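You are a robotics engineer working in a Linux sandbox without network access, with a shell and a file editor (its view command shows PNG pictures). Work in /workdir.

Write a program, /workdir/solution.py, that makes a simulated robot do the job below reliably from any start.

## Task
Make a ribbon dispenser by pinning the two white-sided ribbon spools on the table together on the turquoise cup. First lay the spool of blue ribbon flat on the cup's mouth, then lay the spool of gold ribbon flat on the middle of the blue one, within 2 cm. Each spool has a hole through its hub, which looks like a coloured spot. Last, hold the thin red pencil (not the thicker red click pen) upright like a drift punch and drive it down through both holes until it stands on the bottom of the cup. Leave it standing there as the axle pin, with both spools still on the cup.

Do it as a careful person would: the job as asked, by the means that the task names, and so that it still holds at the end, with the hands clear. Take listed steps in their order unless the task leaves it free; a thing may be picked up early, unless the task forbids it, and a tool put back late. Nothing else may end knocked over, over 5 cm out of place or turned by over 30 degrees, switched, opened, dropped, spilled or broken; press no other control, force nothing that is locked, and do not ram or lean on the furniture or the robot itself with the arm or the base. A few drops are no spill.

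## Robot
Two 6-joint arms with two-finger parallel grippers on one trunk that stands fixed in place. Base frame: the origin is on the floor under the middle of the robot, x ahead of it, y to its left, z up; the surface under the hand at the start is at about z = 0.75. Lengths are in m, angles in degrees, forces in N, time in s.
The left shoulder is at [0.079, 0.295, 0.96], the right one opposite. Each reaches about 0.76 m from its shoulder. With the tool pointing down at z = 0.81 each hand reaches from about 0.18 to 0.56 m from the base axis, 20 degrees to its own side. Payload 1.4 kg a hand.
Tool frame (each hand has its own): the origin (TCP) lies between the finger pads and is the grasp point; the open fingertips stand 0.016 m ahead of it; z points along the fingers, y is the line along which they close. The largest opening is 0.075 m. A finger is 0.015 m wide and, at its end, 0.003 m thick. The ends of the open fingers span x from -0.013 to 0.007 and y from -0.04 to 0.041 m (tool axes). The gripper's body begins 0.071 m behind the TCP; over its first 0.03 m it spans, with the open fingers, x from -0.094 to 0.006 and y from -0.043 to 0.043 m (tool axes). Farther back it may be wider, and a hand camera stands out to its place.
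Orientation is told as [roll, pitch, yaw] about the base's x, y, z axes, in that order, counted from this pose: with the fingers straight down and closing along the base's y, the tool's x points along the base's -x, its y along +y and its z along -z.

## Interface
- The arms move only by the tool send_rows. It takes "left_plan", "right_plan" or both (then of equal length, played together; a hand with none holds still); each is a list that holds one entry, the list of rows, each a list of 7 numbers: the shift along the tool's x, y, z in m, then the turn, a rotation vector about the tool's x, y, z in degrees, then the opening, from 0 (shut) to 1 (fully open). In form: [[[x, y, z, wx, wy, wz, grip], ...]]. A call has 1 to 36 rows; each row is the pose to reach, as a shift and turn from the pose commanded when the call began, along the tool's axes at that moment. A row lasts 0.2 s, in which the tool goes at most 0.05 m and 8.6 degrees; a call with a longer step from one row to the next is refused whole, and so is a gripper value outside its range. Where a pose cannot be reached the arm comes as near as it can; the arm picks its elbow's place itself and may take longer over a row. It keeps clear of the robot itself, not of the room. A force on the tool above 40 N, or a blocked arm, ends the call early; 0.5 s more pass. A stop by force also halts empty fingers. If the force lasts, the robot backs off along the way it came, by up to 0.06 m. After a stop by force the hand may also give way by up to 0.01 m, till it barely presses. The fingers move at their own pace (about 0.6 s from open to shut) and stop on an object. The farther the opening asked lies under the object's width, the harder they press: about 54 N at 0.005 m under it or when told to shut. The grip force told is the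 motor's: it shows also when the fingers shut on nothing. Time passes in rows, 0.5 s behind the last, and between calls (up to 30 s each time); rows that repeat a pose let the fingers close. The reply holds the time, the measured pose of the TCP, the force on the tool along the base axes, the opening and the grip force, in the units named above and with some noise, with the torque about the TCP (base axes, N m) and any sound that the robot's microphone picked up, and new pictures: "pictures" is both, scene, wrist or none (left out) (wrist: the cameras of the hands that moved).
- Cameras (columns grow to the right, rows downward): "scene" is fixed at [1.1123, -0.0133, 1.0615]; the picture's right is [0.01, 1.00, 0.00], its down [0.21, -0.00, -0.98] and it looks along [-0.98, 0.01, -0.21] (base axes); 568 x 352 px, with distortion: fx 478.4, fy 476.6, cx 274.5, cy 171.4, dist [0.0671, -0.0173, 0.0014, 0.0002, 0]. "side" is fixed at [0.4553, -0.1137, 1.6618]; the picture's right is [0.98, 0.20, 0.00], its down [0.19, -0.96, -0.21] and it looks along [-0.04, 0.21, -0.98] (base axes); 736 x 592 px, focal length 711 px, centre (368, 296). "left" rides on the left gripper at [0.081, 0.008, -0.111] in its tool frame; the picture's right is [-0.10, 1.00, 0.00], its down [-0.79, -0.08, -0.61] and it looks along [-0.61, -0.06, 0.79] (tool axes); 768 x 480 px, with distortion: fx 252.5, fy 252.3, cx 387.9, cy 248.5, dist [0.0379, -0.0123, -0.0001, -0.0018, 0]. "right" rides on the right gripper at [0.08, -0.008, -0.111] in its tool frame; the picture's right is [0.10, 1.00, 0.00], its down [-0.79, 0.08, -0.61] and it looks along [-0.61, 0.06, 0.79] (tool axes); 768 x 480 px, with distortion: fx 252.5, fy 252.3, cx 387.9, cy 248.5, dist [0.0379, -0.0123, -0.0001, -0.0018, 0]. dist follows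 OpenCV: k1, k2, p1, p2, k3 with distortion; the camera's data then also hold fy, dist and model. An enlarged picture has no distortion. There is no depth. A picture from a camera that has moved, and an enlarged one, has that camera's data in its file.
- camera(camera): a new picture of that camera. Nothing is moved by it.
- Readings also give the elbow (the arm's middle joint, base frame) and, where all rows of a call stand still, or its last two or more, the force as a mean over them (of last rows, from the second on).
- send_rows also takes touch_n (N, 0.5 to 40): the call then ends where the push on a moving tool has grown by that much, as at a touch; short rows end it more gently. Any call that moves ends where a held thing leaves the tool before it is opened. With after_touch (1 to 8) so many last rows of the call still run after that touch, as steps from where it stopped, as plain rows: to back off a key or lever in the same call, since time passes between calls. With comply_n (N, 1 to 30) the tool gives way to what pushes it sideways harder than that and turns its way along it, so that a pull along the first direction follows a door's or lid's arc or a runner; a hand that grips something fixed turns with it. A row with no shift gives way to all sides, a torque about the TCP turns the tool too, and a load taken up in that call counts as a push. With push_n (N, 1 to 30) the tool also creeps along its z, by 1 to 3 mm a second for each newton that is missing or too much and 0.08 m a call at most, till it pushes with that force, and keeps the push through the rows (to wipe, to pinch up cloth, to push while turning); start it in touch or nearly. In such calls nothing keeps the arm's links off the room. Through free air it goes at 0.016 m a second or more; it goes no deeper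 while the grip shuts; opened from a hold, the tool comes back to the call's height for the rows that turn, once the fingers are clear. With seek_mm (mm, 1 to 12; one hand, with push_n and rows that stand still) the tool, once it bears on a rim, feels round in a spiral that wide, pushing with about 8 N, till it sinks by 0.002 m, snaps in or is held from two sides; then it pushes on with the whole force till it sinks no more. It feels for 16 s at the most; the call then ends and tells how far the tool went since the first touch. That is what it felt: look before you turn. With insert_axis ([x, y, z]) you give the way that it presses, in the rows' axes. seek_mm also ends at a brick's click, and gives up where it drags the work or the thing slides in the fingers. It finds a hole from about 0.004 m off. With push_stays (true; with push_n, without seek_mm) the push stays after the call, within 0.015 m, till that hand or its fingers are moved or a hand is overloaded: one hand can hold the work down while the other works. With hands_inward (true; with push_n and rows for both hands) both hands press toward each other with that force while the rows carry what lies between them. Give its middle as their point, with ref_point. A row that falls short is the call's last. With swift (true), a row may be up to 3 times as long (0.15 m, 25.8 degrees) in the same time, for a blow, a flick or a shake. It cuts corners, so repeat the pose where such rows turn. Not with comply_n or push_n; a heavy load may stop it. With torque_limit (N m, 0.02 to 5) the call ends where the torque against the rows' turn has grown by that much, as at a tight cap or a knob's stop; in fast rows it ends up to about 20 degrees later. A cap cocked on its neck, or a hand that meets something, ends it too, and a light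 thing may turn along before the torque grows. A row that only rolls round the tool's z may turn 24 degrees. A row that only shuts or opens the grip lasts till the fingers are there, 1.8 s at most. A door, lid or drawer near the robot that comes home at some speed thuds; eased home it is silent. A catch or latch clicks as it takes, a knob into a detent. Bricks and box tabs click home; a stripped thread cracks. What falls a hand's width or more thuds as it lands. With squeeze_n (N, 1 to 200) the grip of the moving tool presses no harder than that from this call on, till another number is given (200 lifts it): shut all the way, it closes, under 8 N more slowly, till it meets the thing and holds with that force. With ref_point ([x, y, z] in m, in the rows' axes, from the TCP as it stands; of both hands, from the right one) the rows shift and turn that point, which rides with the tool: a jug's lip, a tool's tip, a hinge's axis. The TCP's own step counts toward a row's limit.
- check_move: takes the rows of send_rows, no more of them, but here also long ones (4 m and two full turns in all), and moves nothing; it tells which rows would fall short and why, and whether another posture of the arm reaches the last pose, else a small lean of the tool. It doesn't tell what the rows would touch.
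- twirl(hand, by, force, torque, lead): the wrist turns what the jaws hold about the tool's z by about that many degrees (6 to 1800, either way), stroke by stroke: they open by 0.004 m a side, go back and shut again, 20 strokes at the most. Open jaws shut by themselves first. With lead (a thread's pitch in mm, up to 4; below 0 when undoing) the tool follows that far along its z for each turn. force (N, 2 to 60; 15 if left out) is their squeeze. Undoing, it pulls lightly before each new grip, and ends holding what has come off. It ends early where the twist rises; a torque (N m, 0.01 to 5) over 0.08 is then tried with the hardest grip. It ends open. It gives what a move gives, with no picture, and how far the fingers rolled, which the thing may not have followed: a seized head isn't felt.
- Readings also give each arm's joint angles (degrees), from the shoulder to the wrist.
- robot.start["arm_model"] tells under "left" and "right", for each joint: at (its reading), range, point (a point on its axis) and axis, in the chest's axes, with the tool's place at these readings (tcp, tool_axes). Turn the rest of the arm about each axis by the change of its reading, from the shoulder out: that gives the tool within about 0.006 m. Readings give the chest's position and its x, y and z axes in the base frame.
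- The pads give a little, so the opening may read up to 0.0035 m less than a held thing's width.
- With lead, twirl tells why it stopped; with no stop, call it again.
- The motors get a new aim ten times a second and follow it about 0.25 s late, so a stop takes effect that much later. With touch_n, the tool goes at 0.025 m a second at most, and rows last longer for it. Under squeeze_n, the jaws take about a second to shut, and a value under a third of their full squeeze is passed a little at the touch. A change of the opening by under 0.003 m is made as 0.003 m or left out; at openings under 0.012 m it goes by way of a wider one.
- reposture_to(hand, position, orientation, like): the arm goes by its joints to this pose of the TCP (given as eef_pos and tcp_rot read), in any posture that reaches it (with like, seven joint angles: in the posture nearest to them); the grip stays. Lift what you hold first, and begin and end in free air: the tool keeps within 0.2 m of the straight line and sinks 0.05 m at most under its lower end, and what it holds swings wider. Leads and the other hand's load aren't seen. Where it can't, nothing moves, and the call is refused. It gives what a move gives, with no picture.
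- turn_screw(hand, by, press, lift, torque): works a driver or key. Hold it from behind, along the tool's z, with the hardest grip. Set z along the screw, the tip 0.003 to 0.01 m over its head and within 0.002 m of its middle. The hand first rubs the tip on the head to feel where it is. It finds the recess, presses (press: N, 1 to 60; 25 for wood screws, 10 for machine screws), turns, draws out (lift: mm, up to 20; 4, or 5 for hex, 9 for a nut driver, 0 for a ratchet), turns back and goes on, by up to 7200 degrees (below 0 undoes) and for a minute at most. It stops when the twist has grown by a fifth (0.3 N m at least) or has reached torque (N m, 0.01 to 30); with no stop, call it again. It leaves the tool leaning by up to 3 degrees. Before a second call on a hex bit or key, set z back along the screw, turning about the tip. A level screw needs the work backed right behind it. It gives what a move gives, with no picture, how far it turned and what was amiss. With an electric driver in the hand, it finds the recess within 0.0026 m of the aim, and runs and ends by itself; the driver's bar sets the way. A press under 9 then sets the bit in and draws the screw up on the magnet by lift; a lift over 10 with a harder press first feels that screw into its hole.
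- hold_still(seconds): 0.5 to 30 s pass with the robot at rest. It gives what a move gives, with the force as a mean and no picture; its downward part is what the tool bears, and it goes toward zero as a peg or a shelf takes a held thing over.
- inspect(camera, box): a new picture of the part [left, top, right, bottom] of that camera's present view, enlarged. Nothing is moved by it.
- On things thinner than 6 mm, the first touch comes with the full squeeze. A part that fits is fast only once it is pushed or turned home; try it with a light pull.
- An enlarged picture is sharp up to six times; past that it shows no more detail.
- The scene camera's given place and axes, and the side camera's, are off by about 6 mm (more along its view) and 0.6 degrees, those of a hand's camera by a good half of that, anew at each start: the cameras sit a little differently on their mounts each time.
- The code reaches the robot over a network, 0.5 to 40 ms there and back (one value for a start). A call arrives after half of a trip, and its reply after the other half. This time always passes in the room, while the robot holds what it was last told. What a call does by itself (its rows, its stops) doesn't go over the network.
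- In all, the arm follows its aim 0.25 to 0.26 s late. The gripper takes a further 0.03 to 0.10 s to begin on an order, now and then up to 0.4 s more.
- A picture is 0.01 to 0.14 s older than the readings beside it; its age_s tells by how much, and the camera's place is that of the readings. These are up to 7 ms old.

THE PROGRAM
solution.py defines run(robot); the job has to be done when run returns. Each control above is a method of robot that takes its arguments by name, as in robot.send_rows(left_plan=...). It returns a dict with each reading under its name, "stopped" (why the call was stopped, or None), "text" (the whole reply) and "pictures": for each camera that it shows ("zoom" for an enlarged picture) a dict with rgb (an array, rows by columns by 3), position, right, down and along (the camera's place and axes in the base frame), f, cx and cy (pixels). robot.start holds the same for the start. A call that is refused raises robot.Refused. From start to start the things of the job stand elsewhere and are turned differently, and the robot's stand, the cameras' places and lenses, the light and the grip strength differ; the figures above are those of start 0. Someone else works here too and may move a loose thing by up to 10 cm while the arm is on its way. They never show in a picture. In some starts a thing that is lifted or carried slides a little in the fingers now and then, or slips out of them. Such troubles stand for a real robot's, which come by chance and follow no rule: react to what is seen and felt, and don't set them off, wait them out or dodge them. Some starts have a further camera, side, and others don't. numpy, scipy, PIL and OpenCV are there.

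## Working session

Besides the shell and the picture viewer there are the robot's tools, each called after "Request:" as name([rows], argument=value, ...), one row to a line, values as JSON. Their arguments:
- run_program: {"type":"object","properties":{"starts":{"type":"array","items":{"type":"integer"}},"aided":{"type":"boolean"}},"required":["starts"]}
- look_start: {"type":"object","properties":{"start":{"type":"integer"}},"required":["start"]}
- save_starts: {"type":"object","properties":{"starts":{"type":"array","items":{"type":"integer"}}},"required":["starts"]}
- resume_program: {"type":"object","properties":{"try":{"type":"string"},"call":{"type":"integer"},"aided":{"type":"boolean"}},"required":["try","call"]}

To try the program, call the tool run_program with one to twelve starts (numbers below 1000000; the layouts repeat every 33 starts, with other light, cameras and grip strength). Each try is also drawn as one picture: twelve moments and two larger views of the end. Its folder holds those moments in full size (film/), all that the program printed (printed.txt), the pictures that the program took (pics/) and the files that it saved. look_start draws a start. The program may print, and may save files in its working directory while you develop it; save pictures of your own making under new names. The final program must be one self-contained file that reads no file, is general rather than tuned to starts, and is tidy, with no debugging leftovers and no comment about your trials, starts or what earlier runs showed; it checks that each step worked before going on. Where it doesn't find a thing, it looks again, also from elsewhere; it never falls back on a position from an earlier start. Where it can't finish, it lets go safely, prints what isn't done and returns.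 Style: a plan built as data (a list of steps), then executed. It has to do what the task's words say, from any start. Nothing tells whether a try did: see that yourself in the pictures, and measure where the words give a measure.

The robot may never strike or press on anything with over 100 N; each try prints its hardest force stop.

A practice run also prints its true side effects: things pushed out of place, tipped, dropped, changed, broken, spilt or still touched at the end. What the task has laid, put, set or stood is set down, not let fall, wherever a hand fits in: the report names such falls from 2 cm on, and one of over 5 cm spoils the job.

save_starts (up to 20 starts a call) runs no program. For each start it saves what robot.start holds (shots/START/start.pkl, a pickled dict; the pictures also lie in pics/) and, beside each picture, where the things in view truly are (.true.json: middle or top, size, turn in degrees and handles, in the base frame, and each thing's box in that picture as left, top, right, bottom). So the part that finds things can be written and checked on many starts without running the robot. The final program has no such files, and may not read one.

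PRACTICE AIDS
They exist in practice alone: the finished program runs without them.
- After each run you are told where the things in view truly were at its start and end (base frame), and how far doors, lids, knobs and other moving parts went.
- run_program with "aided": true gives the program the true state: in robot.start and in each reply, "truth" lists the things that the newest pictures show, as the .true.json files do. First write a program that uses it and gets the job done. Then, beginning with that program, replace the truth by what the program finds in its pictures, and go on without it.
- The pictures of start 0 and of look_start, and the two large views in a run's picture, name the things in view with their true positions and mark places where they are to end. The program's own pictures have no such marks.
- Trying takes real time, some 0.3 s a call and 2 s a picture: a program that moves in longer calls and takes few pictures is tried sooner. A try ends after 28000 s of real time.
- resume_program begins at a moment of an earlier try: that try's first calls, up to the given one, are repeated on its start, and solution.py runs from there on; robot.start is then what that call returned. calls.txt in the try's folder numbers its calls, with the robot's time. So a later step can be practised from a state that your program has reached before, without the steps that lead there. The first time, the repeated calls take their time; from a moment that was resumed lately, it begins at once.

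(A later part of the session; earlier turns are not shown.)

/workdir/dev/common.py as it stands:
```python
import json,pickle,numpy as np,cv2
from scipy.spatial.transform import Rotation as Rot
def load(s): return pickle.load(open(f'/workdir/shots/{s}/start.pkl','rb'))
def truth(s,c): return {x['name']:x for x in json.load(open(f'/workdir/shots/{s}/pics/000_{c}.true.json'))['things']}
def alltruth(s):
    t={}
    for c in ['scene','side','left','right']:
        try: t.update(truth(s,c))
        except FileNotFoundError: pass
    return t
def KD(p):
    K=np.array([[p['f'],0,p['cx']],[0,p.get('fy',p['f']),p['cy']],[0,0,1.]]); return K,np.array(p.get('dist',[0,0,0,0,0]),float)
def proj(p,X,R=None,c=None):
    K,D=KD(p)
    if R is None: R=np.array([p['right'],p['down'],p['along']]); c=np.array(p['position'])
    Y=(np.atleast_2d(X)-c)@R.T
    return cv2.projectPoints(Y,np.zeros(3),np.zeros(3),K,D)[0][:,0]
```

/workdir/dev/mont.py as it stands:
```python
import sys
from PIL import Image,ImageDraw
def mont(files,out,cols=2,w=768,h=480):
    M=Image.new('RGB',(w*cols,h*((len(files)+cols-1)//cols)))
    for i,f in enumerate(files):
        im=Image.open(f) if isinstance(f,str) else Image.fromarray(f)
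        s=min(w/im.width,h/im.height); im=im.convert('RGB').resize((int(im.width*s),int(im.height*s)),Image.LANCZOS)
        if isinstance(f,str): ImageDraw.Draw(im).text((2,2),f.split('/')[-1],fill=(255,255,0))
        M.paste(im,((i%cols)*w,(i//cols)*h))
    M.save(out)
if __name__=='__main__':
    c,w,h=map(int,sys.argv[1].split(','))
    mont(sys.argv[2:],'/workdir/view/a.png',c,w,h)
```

```bash
cd /workdir; cat src/d_hand.py src/e_table.py
```

```text
# ---------------------------------------------------------------- one hand

class Setback(Exception):
    """A step did not work out; the table has to be looked at again."""


class Replan(Exception):
    """Things are not as a move was planned for, and nothing has been touched yet."""


def finger_outline(opening):
    """Points along the edges of the two fingers, in the tool frame."""
    edges = [[(.006, 0, -.06), (.006, 0, .016), (-.005, 0, .016), (-.02, 0, 0), (-.034, 0, -.0235), (-.094, 0, -.06)],
             [(.006, .003, .016), (.006, .007, -.0105), (.006, .022, -.046), (.006, .03, -.06), (-.044, .03, -.065),
              (-.094, .012, -.065)]]
    finger = np.concatenate([polyline(edge, .014) for edge in edges]) + [0, opening / 2, 0]
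    return np.array([finger, finger * [1, -1, 1]])


def hand_balls(opening, load):
    """Balls (x, y, z, radius) in the tool frame: those that have to come close to the table, and the others."""
    def balls(points, radius):
        return np.c_[points, np.full(len(points), radius)]

    low = [balls(finger, .002) for finger in finger_outline(opening)]
    if load and load.name == 'pencil':
        low.append(balls(load.held.at + np.linspace(0, PENCIL_LENGTH, 12)[:, None] * load.held.axis, PENCIL_R))
    elif load:
        middles = ring(-SPOOL_H / 2 * UP, SPOOL_R - .012, 10) @ frame_about(load.held.axis).T
        low.append(balls(load.held.at + middles, .014))
    rail = polyline([(-.08, .03, -.086), (-.008, .03, -.086), (-.008, -.03, -.086), (-.08, -.03, -.086)], .02)
    others = [balls(rail, .019), balls(polyline([(-.044, 0, -.11), (-.044, 0, -.166)], .03), .034),
              balls(polyline([(0, 0, -.125), (.07, 0, -.12)], .02), .008),
              balls([(.087, -.008, -.119), (.087, .008, -.119)], .018)]
    return np.concatenate(low), np.concatenate(others)


class Hand:
    """Moves one arm against its joint friction and takes pictures with its camera."""

    FRICTION = np.array([.2, .6, .55, .3, .3, .35])
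    NOT_WORTH_MOVING = np.array([.05, .08, .1, .13, .15, .25])

    def __init__(self, robot, side):
        self.robot, self.side = robot, side
        self.reply = robot.start
        self.offset = np.zeros(6)
        self.aim = self.read_joints()
        self.sag, self.friction = np.zeros(6), self.FRICTION
        self.opening = FULL_OPENING
        self.load = None
        self.way_out = []
        position, axes = self.read_pose()
        origin, camera_axes = picture_pose(robot.start['pictures'][side])
        self.stated_mount = self.mount = (axes.T @ (origin - position), axes.T @ camera_axes)
        self.mount_quality = .5
        self.check_mount(robot.start['pictures'][side])

    def read_pose(self):
        return (np.array(self.reply[self.side + '_eef_pos']),
                rot('xyz', self.reply[self.side + '_tcp_rot']) @ FINGERS_DOWN)

    def read_joints(self):
        return inverse(self.side, *self.read_pose())

    def pose(self, q=None):
        return forward(self.side, (self.read_joints() if q is None else q) + self.offset)

    def solve(self, position, axes):
        return inverse(self.side, position, axes) - self.offset

    def gap(self):
        return self.reply[self.side + '_finger_gap']

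    def balls(self, q, opening, load):
        """Centres and radii of balls that cover the hand, its load and the forearm, and which of them are low."""
        low, others = hand_balls(opening, load)
        local = np.r_[low, others]
        elbow, pitch, wrist, axes = arm_joints(self.side, q + self.offset)
        centres = wrist[..., None, :] + (local[:, :3] + WRIST_TO_TCP) @ np.swapaxes(axes, -1, -2)
        arm = np.concatenate([np.linspace(wrist, pitch, 3, axis=-2), np.linspace(pitch, elbow, 6, axis=-2)], -2)
        radii = np.r_[local[:, 3], np.full(9, .042)]
        return np.concatenate([centres, arm], -2), radii, np.arange(len(radii)) < len(low)

    def between(self, start, goal, step):
        """Joint angles from start to goal, no more than a row apart."""
        positions, axes = forward(self.side, np.linspace(start, goal, 9))
        shift = np.linalg.norm(np.diff(positions, axis=0), axis=1).max()
        turn = np.linalg.norm(rotvec(axes[1:] @ axes[:-1].transpose(0, 2, 1)), axis=1).max()
        count = int(8 * max(shift / step, turn / min(7.5, 300 * step))) + 1
        return np.linspace(start, goal, count + 1)[1:]

    def send(self, waypoints, step=.03, **options):
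        """Command a path of joint angles."""
        path = np.concatenate([self.between(a, b, step) for a, b in zip([self.aim, *waypoints], waypoints)])
        for first in range(0, len(path), 36):
            part = path[first:first + 36]
            origin, frame = forward(self.side, self.aim)
            positions, axes = forward(self.side, part)
            rows = np.c_[(positions - origin) @ frame, rotvec(frame.T @ axes),
                         np.full(len(part), self.opening / FULL_OPENING)]
            self.reply = self.robot.send_rows(**{self.side + '_plan': [rows.tolist()]}, **options)
            self.aim = part[-1]
            if self.reply['stopped']:
                self.aim = self.read_joints()
                raise Setback(self.reply['stopped'])

    def follow(self, waypoints, step=.03, in_free_air=True):
        """Move through waypoints, leading each joint by the lag that it has shown."""
        start = self.read_joints()
        path, lead = [], self.aim - start
        for a, b in zip([start, *waypoints], waypoints):
            sense = np.sign(b - a) * (np.abs(b - a) > self.NOT_WORTH_MOVING)
            lead = self.sag + sense * self.friction
            path += [a + lead + .1 * (b - a), b + lead]
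        self.send(np.clip(path + path[-1:], JOINT_LOW, JOINT_HIGH), step)
        if in_free_air:
            now = self.read_joints()
            stuck = (len(waypoints) == 1) & (np.abs(now - start) < .05)
            short = np.abs(sense) * np.where(stuck, .2 * sense, np.clip(waypoints[-1] - now, -.6, .6))
            self.sag = self.sag + .3 * short
            self.friction = np.clip(self.friction + .3 * sense * short, .2 * self.FRICTION, 2.5 * self.FRICTION)

    def straight(self, position, axes):
        """Waypoints along the straight line to a near pose."""
        start = self.pose()[0]
        count = int(np.linalg.norm(position - start) / .035) + 1
        waypoints = self.solve(np.linspace(start, position, count + 1)[1:], np.tile(axes, (count, 1, 1)))
        if joint_room(waypoints).min() < 0:
            raise Setback(f'the {self.side} hand cannot reach there')
        return list(waypoints)

    def settle(self, position, axes, within=.001, step=.01, tries=5):
        """Go straight to a near pose and correct until the readings agree with it."""
        for _ in range(tries):
            self.follow(self.straight(position, axes), step)
            reached, reached_axes = self.pose()
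            if max(np.linalg.norm(reached - position), np.linalg.norm(rotvec(axes.T @ reached_axes)) / 600) < within:
                break

    def nudge(self, position, axes):
        """Go to a near pose where the hand may touch something; returns how far above it the hand stayed."""
        self.follow(self.straight(position, axes), .005, in_free_air=False)
        return self.pose()[0][2] - position[2]

    def touch_down(self, position, axes, beyond=.01):
        """Come down onto something expected at a pose, until it bears the hand; returns whether it was felt."""
        self.settle(position + .005 * UP, axes, .0015)
        return any(self.nudge(position - depth * UP, axes) > .0022 for depth in np.arange(0, beyond, .002))

    def grip(self, opening, **options):
        self.opening = opening
        self.send([self.aim] * 7, **options)

    def camera_pose(self, q=None):
        position, axes = self.pose(q)
        return position + axes @ self.mount[0], axes @ self.mount[1]

    def take(self, around=None):
        """A picture, enlarged about some points if given, and the joint readings that go with it."""
        if around is None:
            picture = self.robot.camera(camera=self.side)['pictures'][self.side]
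        else:
            lens = View(self.robot.start['pictures'][self.side], self.camera_pose())
            picture = self.robot.inspect(camera=self.side, box=box_around(lens, around))['pictures']['zoom']
        origin, axes = picture_pose(picture)
        axes = axes @ self.stated_mount[1].T
        return picture, inverse(self.side, origin - axes @ self.stated_mount[0], axes)

    def check_mount(self, picture):
        quality, mount = find_mount(picture, self.stated_mount)
        if quality > self.mount_quality:
            self.mount_quality, self.mount = quality, mount

    def in_world(self, thing):
        position, axes = self.pose()
        return Thing(position + axes @ thing.at, axes @ thing.axis, thing.quality)

    def in_tool(self, thing):
        position, axes = self.pose()
        return Thing((thing.at - position) @ axes, thing.axis @ axes, thing.quality)


# ---------------------------------------------------------------- what is known about the table

# A spool or the cup standing at a known height, in a hand camera's frame; `mark` stays while it is not moved.
Sighting = namedtuple('Sighting', 'side q mark at axis height coarseness')
LEVELS = {'cup': TABLE_Z + np.array([CUP_H]),
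          'blue': TABLE_Z + np.array([SPOOL_H, CUP_H + SPOOL_H]),
          'gold': TABLE_Z + np.array([SPOOL_H, CUP_H + 2 * SPOOL_H])}
JOINT_DOUBT = np.array([.7, .7, .7, 2.5, 3, 3])
VOXEL = .01


def distance_to(name, thing, points):
    """Distance from points to the pencil, or to the upright column that holds a spool or the cup."""
    if name == 'pencil':
        run = np.clip((points - thing.at) @ thing.axis, 0, PENCIL_LENGTH)
        return np.linalg.norm(points - thing.at - run[..., None] * thing.axis, axis=-1) - PENCIL_R
    middle = thing.at - SPOOL_H / 2 * thing.axis
    beside = level_distance(points, middle) - SPOOL_R
    above = points[..., 2] - outline(name, thing)[:, 2].max()
    return np.hypot(np.maximum(beside, 0), np.maximum(above, 0)) + np.minimum(np.maximum(beside, above), 0)


def under(things, name):
    """The names of what a spool rests on."""
    return [other for other in LEVELS if name in RIBBON_R and other in things
            and level_distance(things[other].at, things[name].at) < 1.6 * SPOOL_R
            and things[other].at[2] < things[name].at[2] - .008]


class Table:
    """Where the things and the clutter are, and the sightings that calibrate the arms."""

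    def __init__(self, hands):
        self.hands = hands
        self.things = {}
        self.sightings = []
        self.times_moved = dict.fromkeys(LEVELS, 0)
        self.voxels = np.stack([table_grid(VOXEL, height) for height in np.arange(TABLE_Z, 1.02, VOXEL)], 2)
        self.to_clutter = np.ones(self.voxels.shape[:3])
        self.mat = np.zeros(self.voxels.shape[:2], np.uint8)

    def forget(self, name):
        self.things.pop(name, None)
        self.times_moved[name] = self.times_moved.get(name, 0) + 1

    def note(self, hand, q, view, found):
        """Take in spools and cups seen by a hand's camera, and calibrate the arms with them."""
        settled = sum(sighting.side == hand.side for sighting in self.sightings) >= 4
        local = {name: thing._replace(at=(thing.at - view.origin) @ view.axes, axis=thing.axis @ view.axes)
                 for name, thing in found.items()}
        for name, thing in found.items():
            if settled and name in self.things and level_distance(thing.at, self.things[name].at) > .02:
                self.forget(name)
            height = LEVELS[name][np.abs(LEVELS[name] - thing.at[2]).argmin()]
            slack = 1 if settled else 3
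            if thing.quality > .62 and abs(height - thing.at[2]) < .012 * slack and angle_between(thing.axis, UP) < 4 * slack:
                self.sightings.append(Sighting(hand.side, q, (name, self.times_moved[name]), local[name].at,
                                               local[name].axis, height, 1 / view.scale(thing.at)))
        self.calibrate()
        view.origin, view.axes = hand.camera_pose(q)
        for name, thing in local.items():
            self.things[name] = thing._replace(at=view.origin + view.axes @ thing.at, axis=view.axes @ thing.axis)

    def calibrate(self):
        """Find the joint offsets with which all sightings stand upright, at their height and in one place."""
        if not self.sightings:
            return
        sides, q, marks, at, axis, height, coarseness = zip(*self.sightings)
        q, at, axis, height, coarseness = map(np.array, (q, at, axis, height, coarseness))
        same = np.array([[a == b for a in marks] for b in marks])
        doubt = np.hypot(.0015, 2.5 * coarseness)[:, None]
        sharing = same / doubt.T ** 2
        sharing /= sharing.sum(1, keepdims=True)

        def misses(offsets):
            tops, ups = np.zeros_like(at), np.zeros_like(at)
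            for hand, offset in zip(self.hands, offsets.reshape(-1, 6)):
                own = np.array(sides) == hand.side
                if own.any():
                    positions, axes = forward(hand.side, q[own] + offset)
                    tops[own] = positions + turned(axes, hand.mount[0] + at[own] @ hand.mount[1].T)
                    ups[own] = turned(axes, axis[own] @ hand.mount[1].T)
            places = np.c_[sharing @ tops[:, :2], height]
            leans = np.degrees(ups[:, :2]) / np.hypot(.5, 600 * coarseness)[:, None]
            return np.r_[((tops - places) / doubt).ravel(), leans.ravel(), (offsets.reshape(-1, 6) / JOINT_DOUBT).ravel()]

        start = np.concatenate([hand.offset for hand in self.hands])
        offsets = least_squares(misses, start, loss='soft_l1', f_scale=1.5, xtol=1e-3).x
        for hand, offset in zip(self.hands, offsets.reshape(-1, 6)):
            hand.offset = offset

    def map_clutter(self, shots):
        """Map the pale mat, and as clutter whatever looks neither like it nor like the table from any side."""
        free, taken = np.zeros((2, *self.voxels.shape[:3]), int)
        pale = np.zeros(self.mat.shape, bool)
        for hand, view, q in shots:
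            view.origin, view.axes = hand.camera_pose(q)
            position, axes = hand.pose(q)
            rail = np.array([(x, y, -.066) for x in (-.094, .006) for y in (-.07, .07)])
            for part in [*finger_outline(FULL_OPENING), np.r_[rail, rail - [.3, 0, 0]]]:
                view.hide(position + part @ axes.T)
            for name, thing in self.things.items():
                view.hide(np.concatenate([outline(name, thing) + shift for shift in ring(0, .006, 4)]))
            red, green, blue = np.moveaxis(np.log((view.rgb + 4) / mat_colour(view)), -1, 0)
            like_mat = (green > -.65) & (np.abs(red - blue) < .22)
            bare = np.uint8(like_mat | ((red > -1.1) & (red - blue > .3)))
            bare = cv2.morphologyEx(bare, cv2.MORPH_OPEN, np.ones((9, 9), np.uint8))
            pixels = view.pixels(self.voxels)
            shown, is_bare = view.shows(pixels), sample(np.float32(bare), pixels) > .5
            free += shown & is_bare
            taken += shown & ~is_bare
            pale |= shown[:, :, 0] & (sample(np.float32(like_mat), pixels[:, :, 0]) > .5)
        solid = (taken >= 2) & (4 * free < taken)
        solid[:, :, :2] = solid[:, :, 2:3]
        solid &= np.cumsum(~solid, 2) < 3
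        solid = np.logical_or.accumulate(solid[:, :, ::-1], 2)[:, :, ::-1]
        if solid.any():
            self.to_clutter = (distance_transform_edt(~solid) - .5) * VOXEL
        _, labels, stats, _ = cv2.connectedComponentsWithStats(
            cv2.morphologyEx(np.uint8(pale & ~solid[:, :, 0]), cv2.MORPH_OPEN, np.ones((3, 3), np.uint8)))
        if len(stats) > 1:
            largest = np.uint8(labels == 1 + stats[1:, cv2.CC_STAT_AREA].argmax())
            self.mat = cv2.morphologyEx(largest, cv2.MORPH_CLOSE, np.ones((11, 11), np.uint8), borderValue=0)

    def on_mat(self, points):
        cells = np.moveaxis((points - self.voxels[0, 0, 0])[..., :2] / VOXEL, -1, 0)
        return map_coordinates(self.mat, cells, order=0) > 0

    def room_at(self, points, ignore=()):
        """Distance from points to the nearest clutter or thing."""
        cells = np.moveaxis((points - self.voxels[0, 0, 0]) / VOXEL, -1, 0)
        room = map_coordinates(self.to_clutter, cells, order=1, mode='nearest')
        room += np.linalg.norm(points - np.clip(points, self.voxels[0, 0, 0], self.voxels[-1, -1, -1]), axis=-1)
        for name, thing in self.things.items():
            if name not in ignore:
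                room = np.minimum(room, distance_to(name, thing, points))
        return room

    def clearance(self, hand, q, opening, load=None, ignore=(), near_table=False):
        """How far a hand at these joint angles, with its load, stays from everything but the other arm."""
        centres, radii, low = hand.balls(q, opening, load)
        height = centres[..., 2] - TABLE_Z + .05 * (low & near_table)
        return (np.minimum(self.room_at(centres, ignore), height) - radii).min(-1)

    def between_arms(self, hand, q):
        """How far a hand at these joint angles stays from the other arm as that stands."""
        other, = (each for each in self.hands if each is not hand)
        theirs, their_radii, _ = other.balls(other.read_joints(), other.gap(), other.load)
        centres, radii, _ = hand.balls(q, hand.gap(), hand.load)
        apart = np.linalg.norm(centres[..., ::2, None, :] - theirs[::2], axis=-1)
        return (apart - radii[::2, None] - their_radii[::2]).min((-1, -2))
```

```bash
cd /workdir; cat src/f_plan.py src/g_job.py
```

```text
# ---------------------------------------------------------------- choosing grips, spots and paths

# A way to hold a thing: the hand's lean, its heading counted from the thing's direction, the thing in the tool frame.
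Grip = namedtuple('Grip', 'name lean turn held cost')
# A hand takes a thing heading one way and brings it to a spot (None: where it belongs), heading another.
Move = namedtuple('Move', 'score hand grip take_direction spot put_direction')

DIRECTIONS = np.arange(-180., 180, 10)
# Poses that have to be free around a pick or a put, as (back, up) from it.
SPOOL_APPROACH = [(0, 0), (.02, 0), (.04, 0), (.045, .05), (.06, .12), (0, .035)]
PENCIL_APPROACH = [(0, 0), (0, .03), (.02, .07), (.06, .13)]
DRIVING_APPROACH = [(0, 0), (.03, 0), (.07, 0), (0, .08), (0, .165)]
PENCIL_OPENING = .028
PENCIL_IN_CUP = TABLE_Z + CUP_FLOOR + PENCIL_LENGTH


def fingertip_depth(lean):
    return .016 * np.cos(np.radians(lean)) + .0055 * abs(np.sin(np.radians(lean)))


def spool_grips(name):
    """Fingers on both sides of the rim, their tips a little above the spool's underside."""
    return [Grip(name, lean, 0, Thing(np.array([.0045, 0, SPOOL_H - .0035 - fingertip_depth(lean)]) @ leaning(0, lean),
                                      UP @ leaning(0, lean)), abs(lean - 32) / 50 + .3 * (lean > 45))
            for lean in (20, 26, 32, 38, 44, 50)]


def pencil_grip(lean, from_eraser, turn=0):
    """Fingertips on the table astride the shaft; with no turn the tip points to the camera's side."""
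    to_tip = -along(turn)
    eraser = (PENCIL_R - fingertip_depth(lean)) * UP - from_eraser * to_tip
    return Grip('pencil', lean, turn, Thing(eraser @ leaning(0, lean), to_tip @ leaning(0, lean)), abs(lean - 8) / 60)


DRIVING_GRIPS = [pencil_grip(lean, .022) for lean in (-8, 0, 8, 14)]
SHIFTING_GRIPS = [pencil_grip(lean, place, turn) for lean in (0, 15, 30, 45) for place in (.06, .086, .115)
                  for turn in (0, 180)]


def direction_of(pencil):
    return heading_of(-pencil.axis)


def hand_pose(grip, at, direction, upright=False):
    """The tool's pose when the thing in this grip is at a place."""
    axes = leaning(direction + grip.turn, grip.lean + 90 * upright)
    return at - turned(axes, grip.held.at), axes


def rate(table, hand, grip, at, directions, ignore, upright=False, slack=0.):
    """Scores for working at places in directions: room in the joints and about the hand; -inf where impossible."""
    is_pencil = grip.name == 'pencil'
    approach = DRIVING_APPROACH if upright else PENCIL_APPROACH if is_pencil else SPOOL_APPROACH
    positions, axes = hand_pose(grip, at[..., None, :], directions, upright)
    q = np.array([hand.solve(positions - back * along(directions + grip.turn) + up * UP, axes) for back, up in approach])
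    room = joint_room(q).min(0)
    scores, reachable = np.full(room.shape, -np.inf), room > 5 - 800 * slack
    if reachable.any():
        clear = table.clearance(hand, q[:, reachable], PENCIL_OPENING if is_pencil else FULL_OPENING,
                                ignore=(grip.name, *ignore), near_table=True).min(0)
        needed, wanted = (.004, .012) if upright else (.006, .025)
        scores[reachable] = np.where(clear > needed - slack, np.minimum(clear / wanted, 1), -np.inf)
        scores[reachable] += .6 * np.minimum(room[reachable] / 20, 1) + room[reachable] / 600 - grip.cost
    return scores


def options(table, grips, at, directions, ignore=(), upright=False):
    """Each hand and grip that can work at a place, with its best direction there: {(hand, index): (score, direction)}."""
    found = {}
    for hand in table.hands:
        for index, grip in enumerate(grips):
            scores = rate(table, hand, grip, at, directions, ignore, upright)
            if np.isfinite(scores.max()):
                found[hand, index] = scores.max(), directions[scores.argmax()]
    return found


def free_spots(table, name):
    """Places on the mat for a thing's `at`, and in which directions it has room to lie there."""
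    spots = table_grid(.03, TABLE_Z + (PENCIL_R if name == 'pencil' else SPOOL_H)).reshape(-1, 3)
    spots = spots[table.on_mat(spots)]
    if name == 'pencil':
        covered = np.linspace(0, -.9 * PENCIL_LENGTH, 7)[:, None] * along(DIRECTIONS)[:, None]
    else:
        covered = np.tile(ring(-SPOOL_H / 2 * UP, SPOOL_R, 8), (len(DIRECTIONS), 1, 1))
    covered = spots[:, None, None] + covered
    free = table.on_mat(covered).all(2) & (table.room_at(covered, [name]).min(2) > .025)
    return spots[free.any(1)], free[free.any(1)]


def spot_scores(table, hand, grip, spots, free):
    scores = np.full(free.shape, -np.inf)
    for index in np.flatnonzero(free.any(0)):
        scores[free[:, index], index] = rate(table, hand, grip, spots[free[:, index]], DIRECTIONS[[index]], ())[:, 0]
    return scores


def best_of(found, count):
    """The best few options of each hand."""
    ranked = sorted(found, key=lambda key: -found[key][0])
    return [key for hand in dict.fromkeys(key[0] for key in ranked) for key in [k for k in ranked if k[0] is hand][:count]]


def choose_move(table, name, goal, supports):
    """The best way to bring a thing to its goal, or else to a spot from which that can be done.

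    Without a goal the thing is only put out of the way.
    """
    thing, is_pencil = table.things[name], name == 'pencil'
    directions = np.array([direction_of(thing)]) if is_pencil else DIRECTIONS
    grips, shifting = (DRIVING_GRIPS, SHIFTING_GRIPS) if is_pencil else [spool_grips(name)] * 2
    beneath = under(table.things, name)
    puts = {} if goal is None else options(table, grips, goal, DIRECTIONS, supports, is_pencil)
    takes = options(table, grips, thing.at, directions, beneath)
    moves = [Move(min(takes[key][0], puts[key][0]) + (takes[key][0] + puts[key][0]) / 20, key[0], grips[key[1]],
                  takes[key][1], None, puts[key][1]) for key in takes if key in puts]
    if puts or goal is None:
        if max((move.score for move in moves), default=0) < 1.1:
            spots, free = free_spots(table, name)
            onward = np.where(free, 1.6 if goal is None else -np.inf, -np.inf)
            for hand, index in best_of(puts, 2):
                scores = np.minimum(spot_scores(table, hand, grips[index], spots, free), puts[hand, index][0])
                onward = np.maximum(onward, scores if is_pencil else scores.max(1, keepdims=True))
            takes = options(table, shifting, thing.at, directions, beneath)
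            effort = level_distance(spots, thing.at)[:, None] / 2
            effort = effort + is_pencil * np.abs((DIRECTIONS - directions[0] + 180) % 360 - 180) / 900
            for hand, index in best_of(takes, 2) if len(spots) else ():
                scores = np.minimum(spot_scores(table, hand, shifting[index], spots, free & np.isfinite(onward)), onward)
                scores = np.minimum(scores, takes[hand, index][0]) + scores / 20 - effort - .25
                spot, direction = np.unravel_index(scores.argmax(), scores.shape)
                moves.append(Move(scores.max(), hand, shifting[index], takes[hand, index][1], spots[spot],
                                  DIRECTIONS[direction]))
    moves = [move for move in moves if np.isfinite(move.score)]
    if not moves:
        raise Setback(f'no hand has room to move the {name}')
    return max(moves, key=lambda move: move.score)


def travel(table, hand, position, axes, step=.02):
    """Go to a pose by the shortest of some paths, straight or raised, that keeps clear of everything."""
    start, goal = hand.read_joints(), hand.solve(position, axes)
    if joint_room(goal) < 0:
        raise Setback(f'the {hand.side} hand cannot reach there')

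    def raised(q, height, inward):
        at, turn = hand.pose(q)
        at = at + max(height - at[2], 0) * UP - inward * along(q[0])
        return [q for q in [hand.solve(at, turn)] if joint_room(q) > 1]

    paths = [[goal]]
    for height in (.85, .89, .93, .97, 1.02, 1.08):
        for inward in (0, .07):
            up, down = raised(start, height, inward), raised(goal, height, inward)
            paths += [up + [goal], down + [goal], up + down + [goal]]

    def cost(path):
        q = np.concatenate([np.linspace(a, b, 9) for a, b in zip([start, *path], path)])
        clear = np.minimum(table.clearance(hand, q, hand.gap(), hand.load), table.between_arms(hand, q) - .01)
        length = np.linalg.norm(np.diff(hand.pose(q)[0], axis=0), axis=1).sum()
        crowding = min(.03, clear[0], clear[-1]) - clear.min()
        return length + .02 * len(path) + 40 * max(crowding - .002, 0), clear.min() - min(0, clear[0], clear[-1])

    costs = [cost(path) for path in paths]
    best = min(range(len(paths)), key=costs.__getitem__)
    if costs[best][1] < -.004:
        raise Setback(f'no clear way for the {hand.side} hand')
    hand.follow(paths[best], step)


# ---------------------------------------------------------------- looking, taking and putting down

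# Poses of the left hand as (position, heading, lean); the right hand's are their mirror images.
PARK = ((.33, .36, 1.02), 0, 20)
VIEWPOINTS = [((.36, .27, 1.02), -22, 15), ((.42, .05, 1.02), -12, 26), ((.50, .17, 1.02), -32, 32)]
FURTHER_VIEWPOINTS = [((.31, .14, .99), -50, 10), ((.36, .34, 1.), 30, 18), ((.44, .05, 1.), -70, 35),
                      ((.54, .22, 1.), 15, 38)]
SQUEEZE = 30
GAP_WHEN_HOLDING = {'blue': (.058, .073), 'gold': (.058, .073), 'pencil': (.003, .0105)}


def lies_on(things, name, support, within=.009):
    if name not in things or support not in things:
        return False
    spool, base = things[name], things[support]
    return (level_distance(spool.at, base.at) < within and abs(spool.at[2] - base.at[2] - SPOOL_H) < .008
            and angle_between(spool.axis, UP) < 6)


class Job:
    """The two hands, and what they can do with any of the things."""

    def __init__(self, robot):
        self.robot = robot
        self.hands = [Hand(robot, side) for side in ('right', 'left')]
        self.table = Table(self.hands)
        self.things = self.table.things
        self.unsure = {'cup', 'blue', 'gold', 'pencil'}
        self.mapped = False

    def other(self, hand):
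        return self.hands[hand is self.hands[0]]

    def go_to_viewpoint(self, hand, viewpoint):
        (x, y, z), heading, lean = viewpoint
        mirror = 1 if hand.side == 'left' else -1
        position = np.array([x, mirror * y, z])
        if np.linalg.norm(hand.pose()[0] - position) > .04:
            travel(self.table, hand, position, leaning(mirror * heading, lean), .03)

    def back_off(self, hand):
        while hand.way_out:
            hand.settle(*hand.way_out.pop(0), within=.004, tries=2)

    def park(self, hand):
        self.back_off(hand)
        self.go_to_viewpoint(hand, PARK)

    def look(self, hand):
        """Take in all that a hand's camera shows; returns the view and the joint readings that go with it."""
        picture, q = hand.take()
        if hand.opening == FULL_OPENING:
            hand.check_mount(picture)
        view = View(picture, hand.camera_pose(q))
        if hand.load:
            view.hide(outline(hand.load.name, hand.in_world(hand.load.held)))
        found = find_spools(view)
        piled = [name for name in found if found[name].at[2] > TABLE_Z + CUP_H + .008]
        if piled:
            self.note_pile(piled[0], found.pop(piled[0]))
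        else:
            found.update(find_cup(view))
        self.table.note(hand, q, view, found)
        pencil = find_pencil(view)
        self.things.update(pencil)
        self.unsure -= {*found, *pencil}
        return view, q

    def note_pile(self, name, top):
        """A spool up on the cup hides what is under it: that is taken to be in line until it is measured."""
        on_other = top.at[2] > TABLE_Z + CUP_H + 1.5 * SPOOL_H
        pile = [name, *(spool for spool in RIBBON_R if on_other and spool != name), 'cup']
        if name not in self.things or np.linalg.norm(top.at - self.things[name].at) > .015 or name in self.unsure:
            for index, each in enumerate(pile):
                self.table.forget(each)
                self.things[each] = Thing(top.at - index * SPOOL_H * UP, UP if index else top.axis, 0)
        self.unsure -= set(pile)

    def survey(self):
        """Look from one viewpoint after the other until everything is found."""
        shots = []
        for viewpoints in (VIEWPOINTS, FURTHER_VIEWPOINTS):
            for hand in self.hands:
                for viewpoint in viewpoints:
                    if self.unsure or not self.mapped:
                        self.park(self.other(hand))
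                        self.go_to_viewpoint(hand, viewpoint)
                        shots.append((hand, *self.look(hand)))
            if not self.mapped:
                self.table.map_clutter(shots)
                self.mapped = True
        while self.unsure:
            self.table.forget(self.unsure.pop())

    def measure(self, hand, names, calibrate=False):
        """Measure spools or the cup, the topmost first, in one enlarged picture."""
        held = hand.load and hand.load.name
        guesses = {name: hand.in_world(hand.load.held) if name == held else self.things[name] for name in names}
        picture, q = hand.take(np.concatenate([outline(name, guess) + shift for name, guess in guesses.items()
                                               for shift in ring(0, .006, 4)]))
        view, found = View(picture, hand.camera_pose(q)), {}
        for name, guess in guesses.items():
            found[name] = fit_body(view, BODIES[name], guess, .004, .007, 1.5)
            if found[name].quality < .38:
                raise Setback(f'the {name} is not where it should be')
            view.hide(outline(name, found[name]))
        if held in found:
            hand.load = hand.load._replace(held=hand.in_tool(found.pop(held)))
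        if calibrate:
            self.table.note(hand, q, view, found)
        else:
            self.things.update(found)

    def pose_for(self, grip, thing, direction, back=0., up=0.):
        """The tool's pose with a thing so gripped, or that far back and up from it."""
        _, axes = hand_pose(grip, thing.at, direction)
        axes = turn_between(axes @ grip.held.axis, thing.axis) @ axes
        return thing.at - axes @ grip.held.at - back * along(direction + grip.turn) + up * UP, axes

    def look_before_taking(self, move, expected):
        """See that the thing is still where the move was planned for, with room about it."""
        name = move.grip.name
        view, _ = self.look(move.hand)
        thing = self.things[name]
        if name == 'pencil':
            thing = self.things[name] = refine_pencil(view, thing) or thing
        direction = direction_of(thing) if name == 'pencil' else move.take_direction
        score = rate(self.table, move.hand, move.grip, thing.at, np.array([direction]), under(self.things, name), slack=.003)
        if np.linalg.norm(thing.at - expected.at) > .025 or angle_between(thing.axis, expected.axis) > 15 or np.isinf(score[0]):
            raise Replan(f'things about the {name} are not as they were')

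    def close_on(self, hand, grip):
        hand.grip(0, squeeze_n=SQUEEZE)
        hand.load = grip
        self.check_hold(hand)
        self.table.forget(grip.name)

    def holds(self, hand):
        return hand.load and GAP_WHEN_HOLDING[hand.load.name][0] < hand.gap() < GAP_WHEN_HOLDING[hand.load.name][1]

    def check_hold(self, hand):
        if not self.holds(hand):
            raise Setback(f'the {hand.load.name} is not in the {hand.side} hand')

    def let_go(self, hand, opening):
        self.things[hand.load.name] = hand.in_world(hand.load.held)
        hand.load = None
        hand.grip(opening)

    def take(self, move):
        hand = move.hand
        self.park(self.other(hand))
        if hand.opening != FULL_OPENING:
            hand.grip(FULL_OPENING)
        (self.take_pencil if move.grip.name == 'pencil' else self.take_spool)(move)
        self.back_off(hand)
        self.check_hold(hand)

    def take_spool(self, move):
        """Slide the open fingers in from behind, for they are barely wider than the spool."""
        hand, grip, name = move.hand, move.grip, move.grip.name
        expected = self.things[name]

        def pose(back, up):
            return self.pose_for(grip, self.things[name], move.take_direction, back, up)

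        travel(self.table, hand, *pose(.06, .12))
        self.look_before_taking(move, expected)
        hand.settle(*pose(.045, .05), within=.004, step=.015, tries=2)
        self.look_before_taking(move, expected)
        self.measure(hand, [name], calibrate=True)
        hand.way_out = [pose(.04, .04)]
        for _ in range(3):
            hand.settle(*pose(.04, 0))
            self.measure(hand, [name])
            hand.settle(*pose(0, 0), within=.0015, tries=3)
            self.measure(hand, [name])
            if np.linalg.norm(hand.in_tool(self.things[name]).at - grip.held.at) < .004:
                lifted = pose(0, .035)
                self.close_on(hand, grip._replace(held=hand.in_tool(self.things[name])))
                hand.way_out = [lifted]
                return
        raise Setback(f'the {name} spool does not come between the fingers')

    def take_pencil(self, move):
        hand, grip = move.hand, move.grip
        expected = self.things['pencil']

        def pose(back, up):
            return self.pose_for(grip, self.things['pencil'], direction_of(self.things['pencil']), back, up)

        travel(self.table, hand, *pose(.06, .13))
        self.look_before_taking(move, expected)
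        hand.opening = PENCIL_OPENING
        for up in (.05, .018):
            hand.settle(*pose(0, up), within=.002, step=.015, tries=3)
            hand.way_out = [pose(0, .05)]
            picture, q = hand.take(outline('pencil', self.things['pencil']))
            pencil = refine_pencil(View(picture, hand.camera_pose(q)), self.things['pencil'])
            if pencil is None:
                raise Setback('the pencil is not where it should be')
            self.things['pencil'] = pencil
        hand.touch_down(*pose(0, 0))
        self.close_on(hand, grip)

    def put_down(self, hand, spot, direction):
        """Set what a hand holds down on the mat."""
        is_pencil = hand.load.name == 'pencil'
        there = Thing(spot, -along(direction) if is_pencil else UP)
        travel(self.table, hand, *self.pose_for(hand.load, there, direction, up=.035))
        if not is_pencil:
            self.measure(hand, [hand.load.name])
        self.check_hold(hand)
        hand.way_out = [self.pose_for(hand.load, there, direction, 0 if is_pencil else .03, .04)]
        hand.touch_down(*self.pose_for(hand.load, there, direction))
        self.let_go(hand, PENCIL_OPENING if is_pencil else FULL_OPENING)
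        self.back_off(hand)

    def put_anywhere(self, hand):
        """Set what a hand holds down on the nearest free spot."""
        spots, free = free_spots(self.table, hand.load.name)
        scores = spot_scores(self.table, hand, hand.load, spots, free)
        scores = np.minimum(scores, 1.3) + scores / 20 - level_distance(spots, hand.pose()[0])[:, None]
        if not np.isfinite(scores).any():
            raise Setback(f'no room to put the {hand.load.name} down')
        spot, direction = np.unravel_index(scores.argmax(), scores.shape)
        self.put_down(hand, spots[spot], DIRECTIONS[direction])

    def fetch(self, name, goal, supports=()):
        """Take a thing for its goal and return the move; None if it had to be shifted on the table first."""
        move = choose_move(self.table, name, goal, supports)
        self.take(move)
        if move.spot is None:
            return move
        self.put_down(move.hand, move.spot, move.put_direction)
        return None

    def recover(self):
        """Free the hands after a setback, and doubt all that was known about the things."""
        self.unsure = {'cup', 'blue', 'gold', 'pencil'}
        for hand in self.hands:
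            if hand.opening == 0 and not self.holds(hand):
                hand.load = None
                hand.grip(FULL_OPENING)
            self.back_off(hand)
            if hand.load:
                self.park(self.other(hand))
                self.put_anywhere(hand)
```

```bash
cd /workdir; cat src/h_steps.py dev/dbg.py dev/lib.py dev/data.py
```

```text
# ---------------------------------------------------------------- the steps of the job

def hover_over(job, hand, support, direction):
    """Bring the held spool over its support, following that if it has been moved; returns the hand's direction."""
    name = hand.load.name
    for _ in range(4):
        goal = job.things[support].at + SPOOL_H * UP
        scores = rate(job.table, hand, hand.load, goal, DIRECTIONS, ('cup', support), slack=.003)
        if not np.isfinite(scores).any():
            raise Setback(f'no room to bring the {name} spool over the {support}')
        direction = DIRECTIONS[(scores + .1 * (DIRECTIONS == direction)).argmax()]
        travel(job.table, hand, *job.pose_for(hand.load, Thing(goal, UP), direction, up=.035))
        job.check_hold(hand)
        job.look(hand)
        if level_distance(job.things[support].at, goal) < .015:
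            return direction
    raise Setback(f'the {support} does not stay in place')


def lay_spool(job, name, support):
    things = job.things
    for other in RIBBON_R:
        if other not in (name, support) and other in things and {name, support} & set(under(things, other)):
            job.fetch(other, None)
            return
    move = job.fetch(name, things[support].at + SPOOL_H * UP, ('cup', support))
    if move is None:
        return
    hand = move.hand
    direction = hover_over(job, hand, support, move.put_direction)
    job.measure(hand, [name, support], calibrate=True)

    def pose(back, up):
        return job.pose_for(grip, Thing(things[support].at + SPOOL_H * UP, UP), direction, back, up)

    for _ in range(4):
        for up in (.008, 0):
            grip = hand.load
            hand.way_out = [pose(0, .035)]
            hand.settle(*pose(0, up), within=.001 if up else .002, tries=4 if up else 2)
            job.check_hold(hand)
            job.measure(hand, [name, support])
        miss = hand.in_world(hand.load.held).at - things[support].at - SPOOL_H * UP
        if np.hypot(*miss[:2]) < .003 and miss[2] < .003:
            break
    else:
        raise Setback(f'the {name} spool does not come to lie on the {support}')
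    hand.way_out = [pose(.025, .025), pose(.045, .05)]
    job.let_go(hand, FULL_OPENING)
    job.back_off(hand)
    job.measure(hand, [name, support])


def watching_directions(job, watcher, driver):
    """Directions from which the free hand can watch the pencil; first the one most across the scene camera's."""
    hub = job.things['gold'].at
    q = watcher.solve(*watching_pose(hub, DIRECTIONS))
    usable = joint_room(q) > 5
    usable[usable] = np.minimum(job.table.clearance(watcher, q[usable], FULL_OPENING),
                                job.table.between_arms(watcher, q[usable])) > .015
    if driver.load:
        usable &= along(DIRECTIONS) @ driver.pose()[1][:, 2] < .35
    if not usable.any():
        raise Setback('the pile cannot be watched')
    across = np.abs(np.sin(np.radians(DIRECTIONS - heading_of(hub - job.robot.start['pictures']['scene']['position']))))
    first = DIRECTIONS[np.where(usable, np.minimum(across, .9) + joint_room(q) / 200, -1).argmax()]
    return [first, DIRECTIONS[np.where(usable, np.abs(np.sin(np.radians(DIRECTIONS - first))), -1).argmax()]]


def watching_pose(hub, direction):
    return hub - .1 * along(direction) + .095 * UP, leaning(direction, 45)


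def sight_shaft(view, hub, shortest):
    """The camera's place and the ends of the red shaft, all counted from the gold hub as this picture shows it."""
    gold = fit_body(view, BODIES['gold'], Thing(hub, UP), .008, .008, 1)
    shaft = upright_shaft(view, gold.at, shortest) if gold.quality > .45 else None
    return shaft and np.array([view.origin, *shaft]) - gold.at


def locate_shaft(job, watcher, directions, shortest=.025):
    """The lower and upper end of the red shaft, counted from the gold hub, by crossing two views of it."""
    hub = job.things['gold'].at
    region = np.concatenate([ring(hub + height * UP, .05, 8) for height in (-.03, .12)])
    sights = []
    for eye in ('hand', 'scene', 'hand from elsewhere'):
        if eye == 'scene':
            box = box_around(View(job.robot.start['pictures']['scene']), region, 6)
            view = View(job.robot.inspect(camera='scene', box=box)['pictures']['zoom'])
        else:
            if eye != 'hand':
                directions.reverse()
                travel(job.table, watcher, *watching_pose(hub, directions[0]))
            picture, q = watcher.take(region)
            view = View(picture, watcher.camera_pose(q))
        sights += [sight for sight in [sight_shaft(view, hub, shortest)] if sight is not None]
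        if len(sights) < 2:
            continue
        eyes, lows, highs = np.moveaxis(sights, 1, 0)
        normals = unit(np.cross(lows - eyes, highs - eyes))
        if np.linalg.svd(normals[:, :2])[1].min() > .35:
            heights = np.array([0, .1])
            places = np.linalg.lstsq(normals[:, :2], np.sum(normals * eyes, 1)[:, None] - normals[:, 2:] * heights,
                                     rcond=None)[0]
            foot, head = np.c_[places.T, heights]
            return [crossing(foot, unit(head - foot), eyes[0], unit(end - eyes[0])) for end in (lows[0], highs[0])]
    raise Setback('the pencil cannot be made out over the spools')


def crossing(point, direction, eye, ray):
    """The point of a line that a ray comes nearest to."""
    return point + direction * np.linalg.lstsq(np.c_[direction, -ray], eye - point, rcond=None)[0][0]


def watch_pile(job, watcher):
    """Bring the free hand to where it sees the pile well, and measure the pile."""
    for _ in range(3):
        hub = job.things['gold'].at
        directions = watching_directions(job, watcher, job.other(watcher))
        travel(job.table, watcher, *watching_pose(hub, directions[0]))
        job.look(watcher)
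        if level_distance(job.things['gold'].at, hub) < .02:
            break
    job.measure(watcher, ['gold', 'blue', 'cup'])
    if not (lies_on(job.things, 'gold', 'blue') and lies_on(job.things, 'blue', 'cup', .012)):
        raise Setback('the spools do not lie in line on the cup')
    return directions


def note_standing_pencil(job, watcher, directions):
    low, high = locate_shaft(job, watcher, directions, shortest=.01)
    down = unit(low - high)
    job.things['pencil'] = Thing(job.things['gold'].at + high - PENCIL_CAP * down, down)


def drive_pencil(job, name, support):
    things = job.things
    move = job.fetch(name, np.r_[things[support].at[:2], PENCIL_IN_CUP])
    if move is None:
        return
    hand, watcher, held = move.hand, job.other(move.hand), move.grip.held
    hub = things[support].at
    floor = -(CUP_H + 2 * SPOOL_H - CUP_FLOOR)

    def pose(tip_height):
        axes = hand_pose(move.grip, hub, move.put_direction, upright=True)[1]
        axes = turn_between(axes @ held.axis, -UP) @ axes
        return hub + (tip_height + PENCIL_LENGTH) * UP - axes @ held.at, axes

    travel(job.table, hand, *pose(.035))
    job.check_hold(hand)
    directions = watch_pile(job, watcher)
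    if level_distance(things[support].at, hub) > .02:
        raise Setback('the pile has been moved')
    between_holes = (things['blue'].at - things[support].at) * [.5, .5, 0]
    height = .035
    for next_height in (.01, -.035, -.08, floor + .012):
        for _ in range(4):
            job.check_hold(hand)
            low, high = locate_shaft(job, watcher, directions)
            down, believed = unit(low - high), hand.in_world(held)
            gripped = believed.at + PENCIL_CAP * believed.axis
            over_hub = low + down * (gripped[2] - hub[2] - low[2]) / down[2]
            hub = gripped - over_hub + between_holes
            tip = low + (PENCIL_LENGTH - PENCIL_CAP - PENCIL_PAINT) * down
            length = np.linalg.norm(tip - over_hub) if height > 0 else np.linalg.norm(believed.at + PENCIL_LENGTH * believed.axis - gripped)
            held = hand.in_tool(Thing(gripped + (length - PENCIL_LENGTH) * down, down))
            hand.load = hand.load._replace(held=held)
            at_hole = low - down * low[2] / down[2]
            if level_distance(at_hole, between_holes) < .002 and angle_between(down, -UP) < 1.5:
                break
            hand.settle(*pose(height))
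        else:
            raise Setback('the pencil does not come into line with the holes')
        hand.way_out = [pose(.035)]
        for height in np.linspace(height, next_height, int((height - next_height) / .012) + 2)[1:]:
            if hand.nudge(*pose(height)) > .006:
                raise Setback('the pencil meets something on its way down')
    if not hand.touch_down(*pose(floor), beyond=.011):
        raise Setback('the pencil does not reach the bottom of the cup')
    job.check_hold(hand)
    position, axes = hand.pose()
    hand.way_out = [(position - .07 * along(move.put_direction) + .01 * UP, axes)]
    job.let_go(hand, .04)
    del things[name]
    job.back_off(hand)
    job.measure(watcher, ['gold', 'blue', 'cup'])
    note_standing_pencil(job, watcher, directions)


def stands_in(things, name, support):
    if name not in things or support not in things or things[name].axis[2] > -.9:
        return False
    pencil, hub = things[name], things[support].at
    at_hub = pencil.at + pencil.axis * (hub[2] - pencil.at[2]) / pencil.axis[2]
    sticking_out = PENCIL_LENGTH + CUP_FLOOR - CUP_H - 2 * SPOOL_H
    return level_distance(at_hub, hub) < HUB_R and abs(pencil.at[2] - hub[2] - sticking_out) < .008


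# ---------------------------------------------------------------- the plan

Step = namedtuple('Step', 'title action is_done thing support')

PLAN = [Step('lay the blue spool on the cup', lay_spool, lies_on, 'blue', 'cup'),
        Step('lay the gold spool on the blue one', lay_spool, lies_on, 'gold', 'blue'),
        Step('drive the pencil down through both hubs', drive_pencil, stands_in, 'pencil', 'gold')]
MOST_ATTEMPTS = 20


def run(robot):
    job = Job(robot)

    def steps_left():
        return [step for step in PLAN if not step.is_done(job.things, step.thing, step.support)]

    upset = False
    for _ in range(MOST_ATTEMPTS):
        try:
            if upset:
                job.recover()
                upset = False
            job.survey()
            if not steps_left():
                break
            step = steps_left()[0]
            if not {step.thing, step.support} <= set(job.things):
                raise Setback(f'cannot find all that is needed to {step.title}')
            step.action(job, step.thing, step.support)
        except Replan as change:
            print(change)
        except (Setback, robot.Refused) as trouble:
            print(trouble)
            upset = True
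    for hand in job.hands:
        job.park(hand)
    for step in steps_left():
        print('Not done:', step.title)


# ======== development logging (not part of the final program)
import pickle as _pk, os as _os
np.set_printoptions(precision=1,suppress=True,linewidth=170)
_F=open('trace.txt','w');_J=[];_SH=[]
def _p(*a):
    print('%6.1f'%max(h.reply['time_s'] for h in _J[0].hands),*a,file=_F,flush=True)
def _t(t): return f"{t.at*1e3} tilt {np.degrees(t.axis[:2])} q{t.quality:.2f}"
def _wrap(owner,name,after):
    get,put=(owner.__getitem__,owner.__setitem__) if isinstance(owner,dict) else (lambda n:getattr(owner,n),lambda n,v:setattr(owner,n,v))
    f=get(name)
    def g(*a,**k):
        try: r=f(*a,**k)
        except Exception as e:
            if _J: _p(name,'raised',repr(e)[:150])
            raise
        after(r,*a,**k);return r
    put(name,g)
_wrap(Job,'__init__',lambda r,j,robot:_J.append(j))
_wrap(Job,'look',lambda r,j,h:_p('look',h.side,{k:(v.at*1e3).round().astype(int).tolist() for k,v in j.things.items()},'unsure',j.unsure or '','off',h.offset,'mq %.2f'%h.mount_quality))
_wrap(Job,'measure',lambda r,j,h,names,calibrate=False:_p('measure',h.side,*[n+(' HELD '+_t(h.in_world(h.load.held))+f' tool {h.load.held.at*1e3} gap {h.gap()}' if h.load and h.load.name==n else ' '+_t(j.things[n])) for n in names]))
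_wrap(Job,'close_on',lambda r,j,h,g:_p('closed',g.name,h.gap(),h.reply[h.side+'_grasp_force']))
_wrap(Job,'let_go',lambda r,j,h,o:_p('let go'))
_wrap(Hand,'nudge',lambda r,h,p,a:_p('  nudge',p*1e3,'err',(h.pose()[0]-p)*1e3,'F',h.reply[h.side+'_force']))
_wrap(Hand,'settle',lambda r,h,p,a,**k:_p('  settle',p*1e3,'err',(h.pose()[0]-p)*1e3,'%.1f'%np.linalg.norm(rotvec(a.T@h.pose()[1]))))
_wrap(globals(),'choose_move',lambda m,t,n,*a:_p('MOVE',n,'%.2f'%m.score,m.hand.side,'lean',m.grip.lean,'turn',m.grip.turn,'take %.0f'%m.take_direction,'spot',None if m.spot is None else m.spot*1e3,'put',m.put_direction))
_wrap(globals(),'travel',lambda r,t,h,p,a,*x:_p('  travel',h.side,p*1e3,'err',(h.pose()[0]-p)*1e3))
_wrap(globals(),'locate_shaft',lambda r,j,w,d,**k:_p('shaft',r[0]*1e3,r[1]*1e3,'dir',d))
_wrap(globals(),'refine_pencil',lambda r,v,p:_p('pencil',r and _t(r)))
def _save(r,t,shots):
    _pk.dump(dict(shots=[(h.side,np.uint8(np.clip(v.rgb,0,255)),q) for h,v,q in shots],hands={h.side:(h.offset,h.mount) for h in t.hands},things={k:tuple(v) for k,v in t.things.items()},
      lens={h.side:{k:v for k,v in h.robot.start['pictures'][h.side].items() if k!='rgb'} for h in t.hands},clutter=t.to_clutter,mat=t.mat),open('survey.pkl','wb'))
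_wrap(Table,'map_clutter',_save)
import glob,os
for _f in sorted(glob.glob('/workdir/src/*.py')): exec(compile(open(_f).read(),_f,'exec'))
from common import load,truth,alltruth
from mont import mont
import pickle,json,time
np.set_printoptions(precision=2,suppress=True,linewidth=170)
def readpic(f):
    from PIL import Image
    p=json.load(open(f[:-4]+'.json'));p['rgb']=np.array(Image.open(f).convert('RGB'));return p
def nominal(st,side,pic=None):
    p=np.array(st[side+'_eef_pos']);R=rot('xyz',st[side+'_tcp_rot'])@FINGERS_DOWN
    o,A=picture_pose(pic or st['pictures'][side]);return R.T@(o-p),R.T@A
NAMES={'blue':'blue ribbon spool','gold':'gold ribbon spool','cup':'brush water cup','pencil':'pencil'}
def true_things(T):
    o={}
    for k,n in NAMES.items():
        if n in T:
            c=np.array(T[n]['centre'],float)
            o[k]=c+{'cup':.0425*UP,'pencil':-.086*along(T[n]['yaw'])}.get(k,.012*UP)
    return o
def wide_pictures():
    for s in range(20):
        st=load(s)
        for side in('left','right'): yield f's{s}{side[0]}',st['pictures'][side],true_things(alltruth(s))
    for r in (2,8):
        for i,e in enumerate(pickle.load(open(f'runs/005_start{r}/log.pkl','rb'))): yield f'r{r}_{i}',e['r']['pictures'][e['side']],true_things(alltruth(r))
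```

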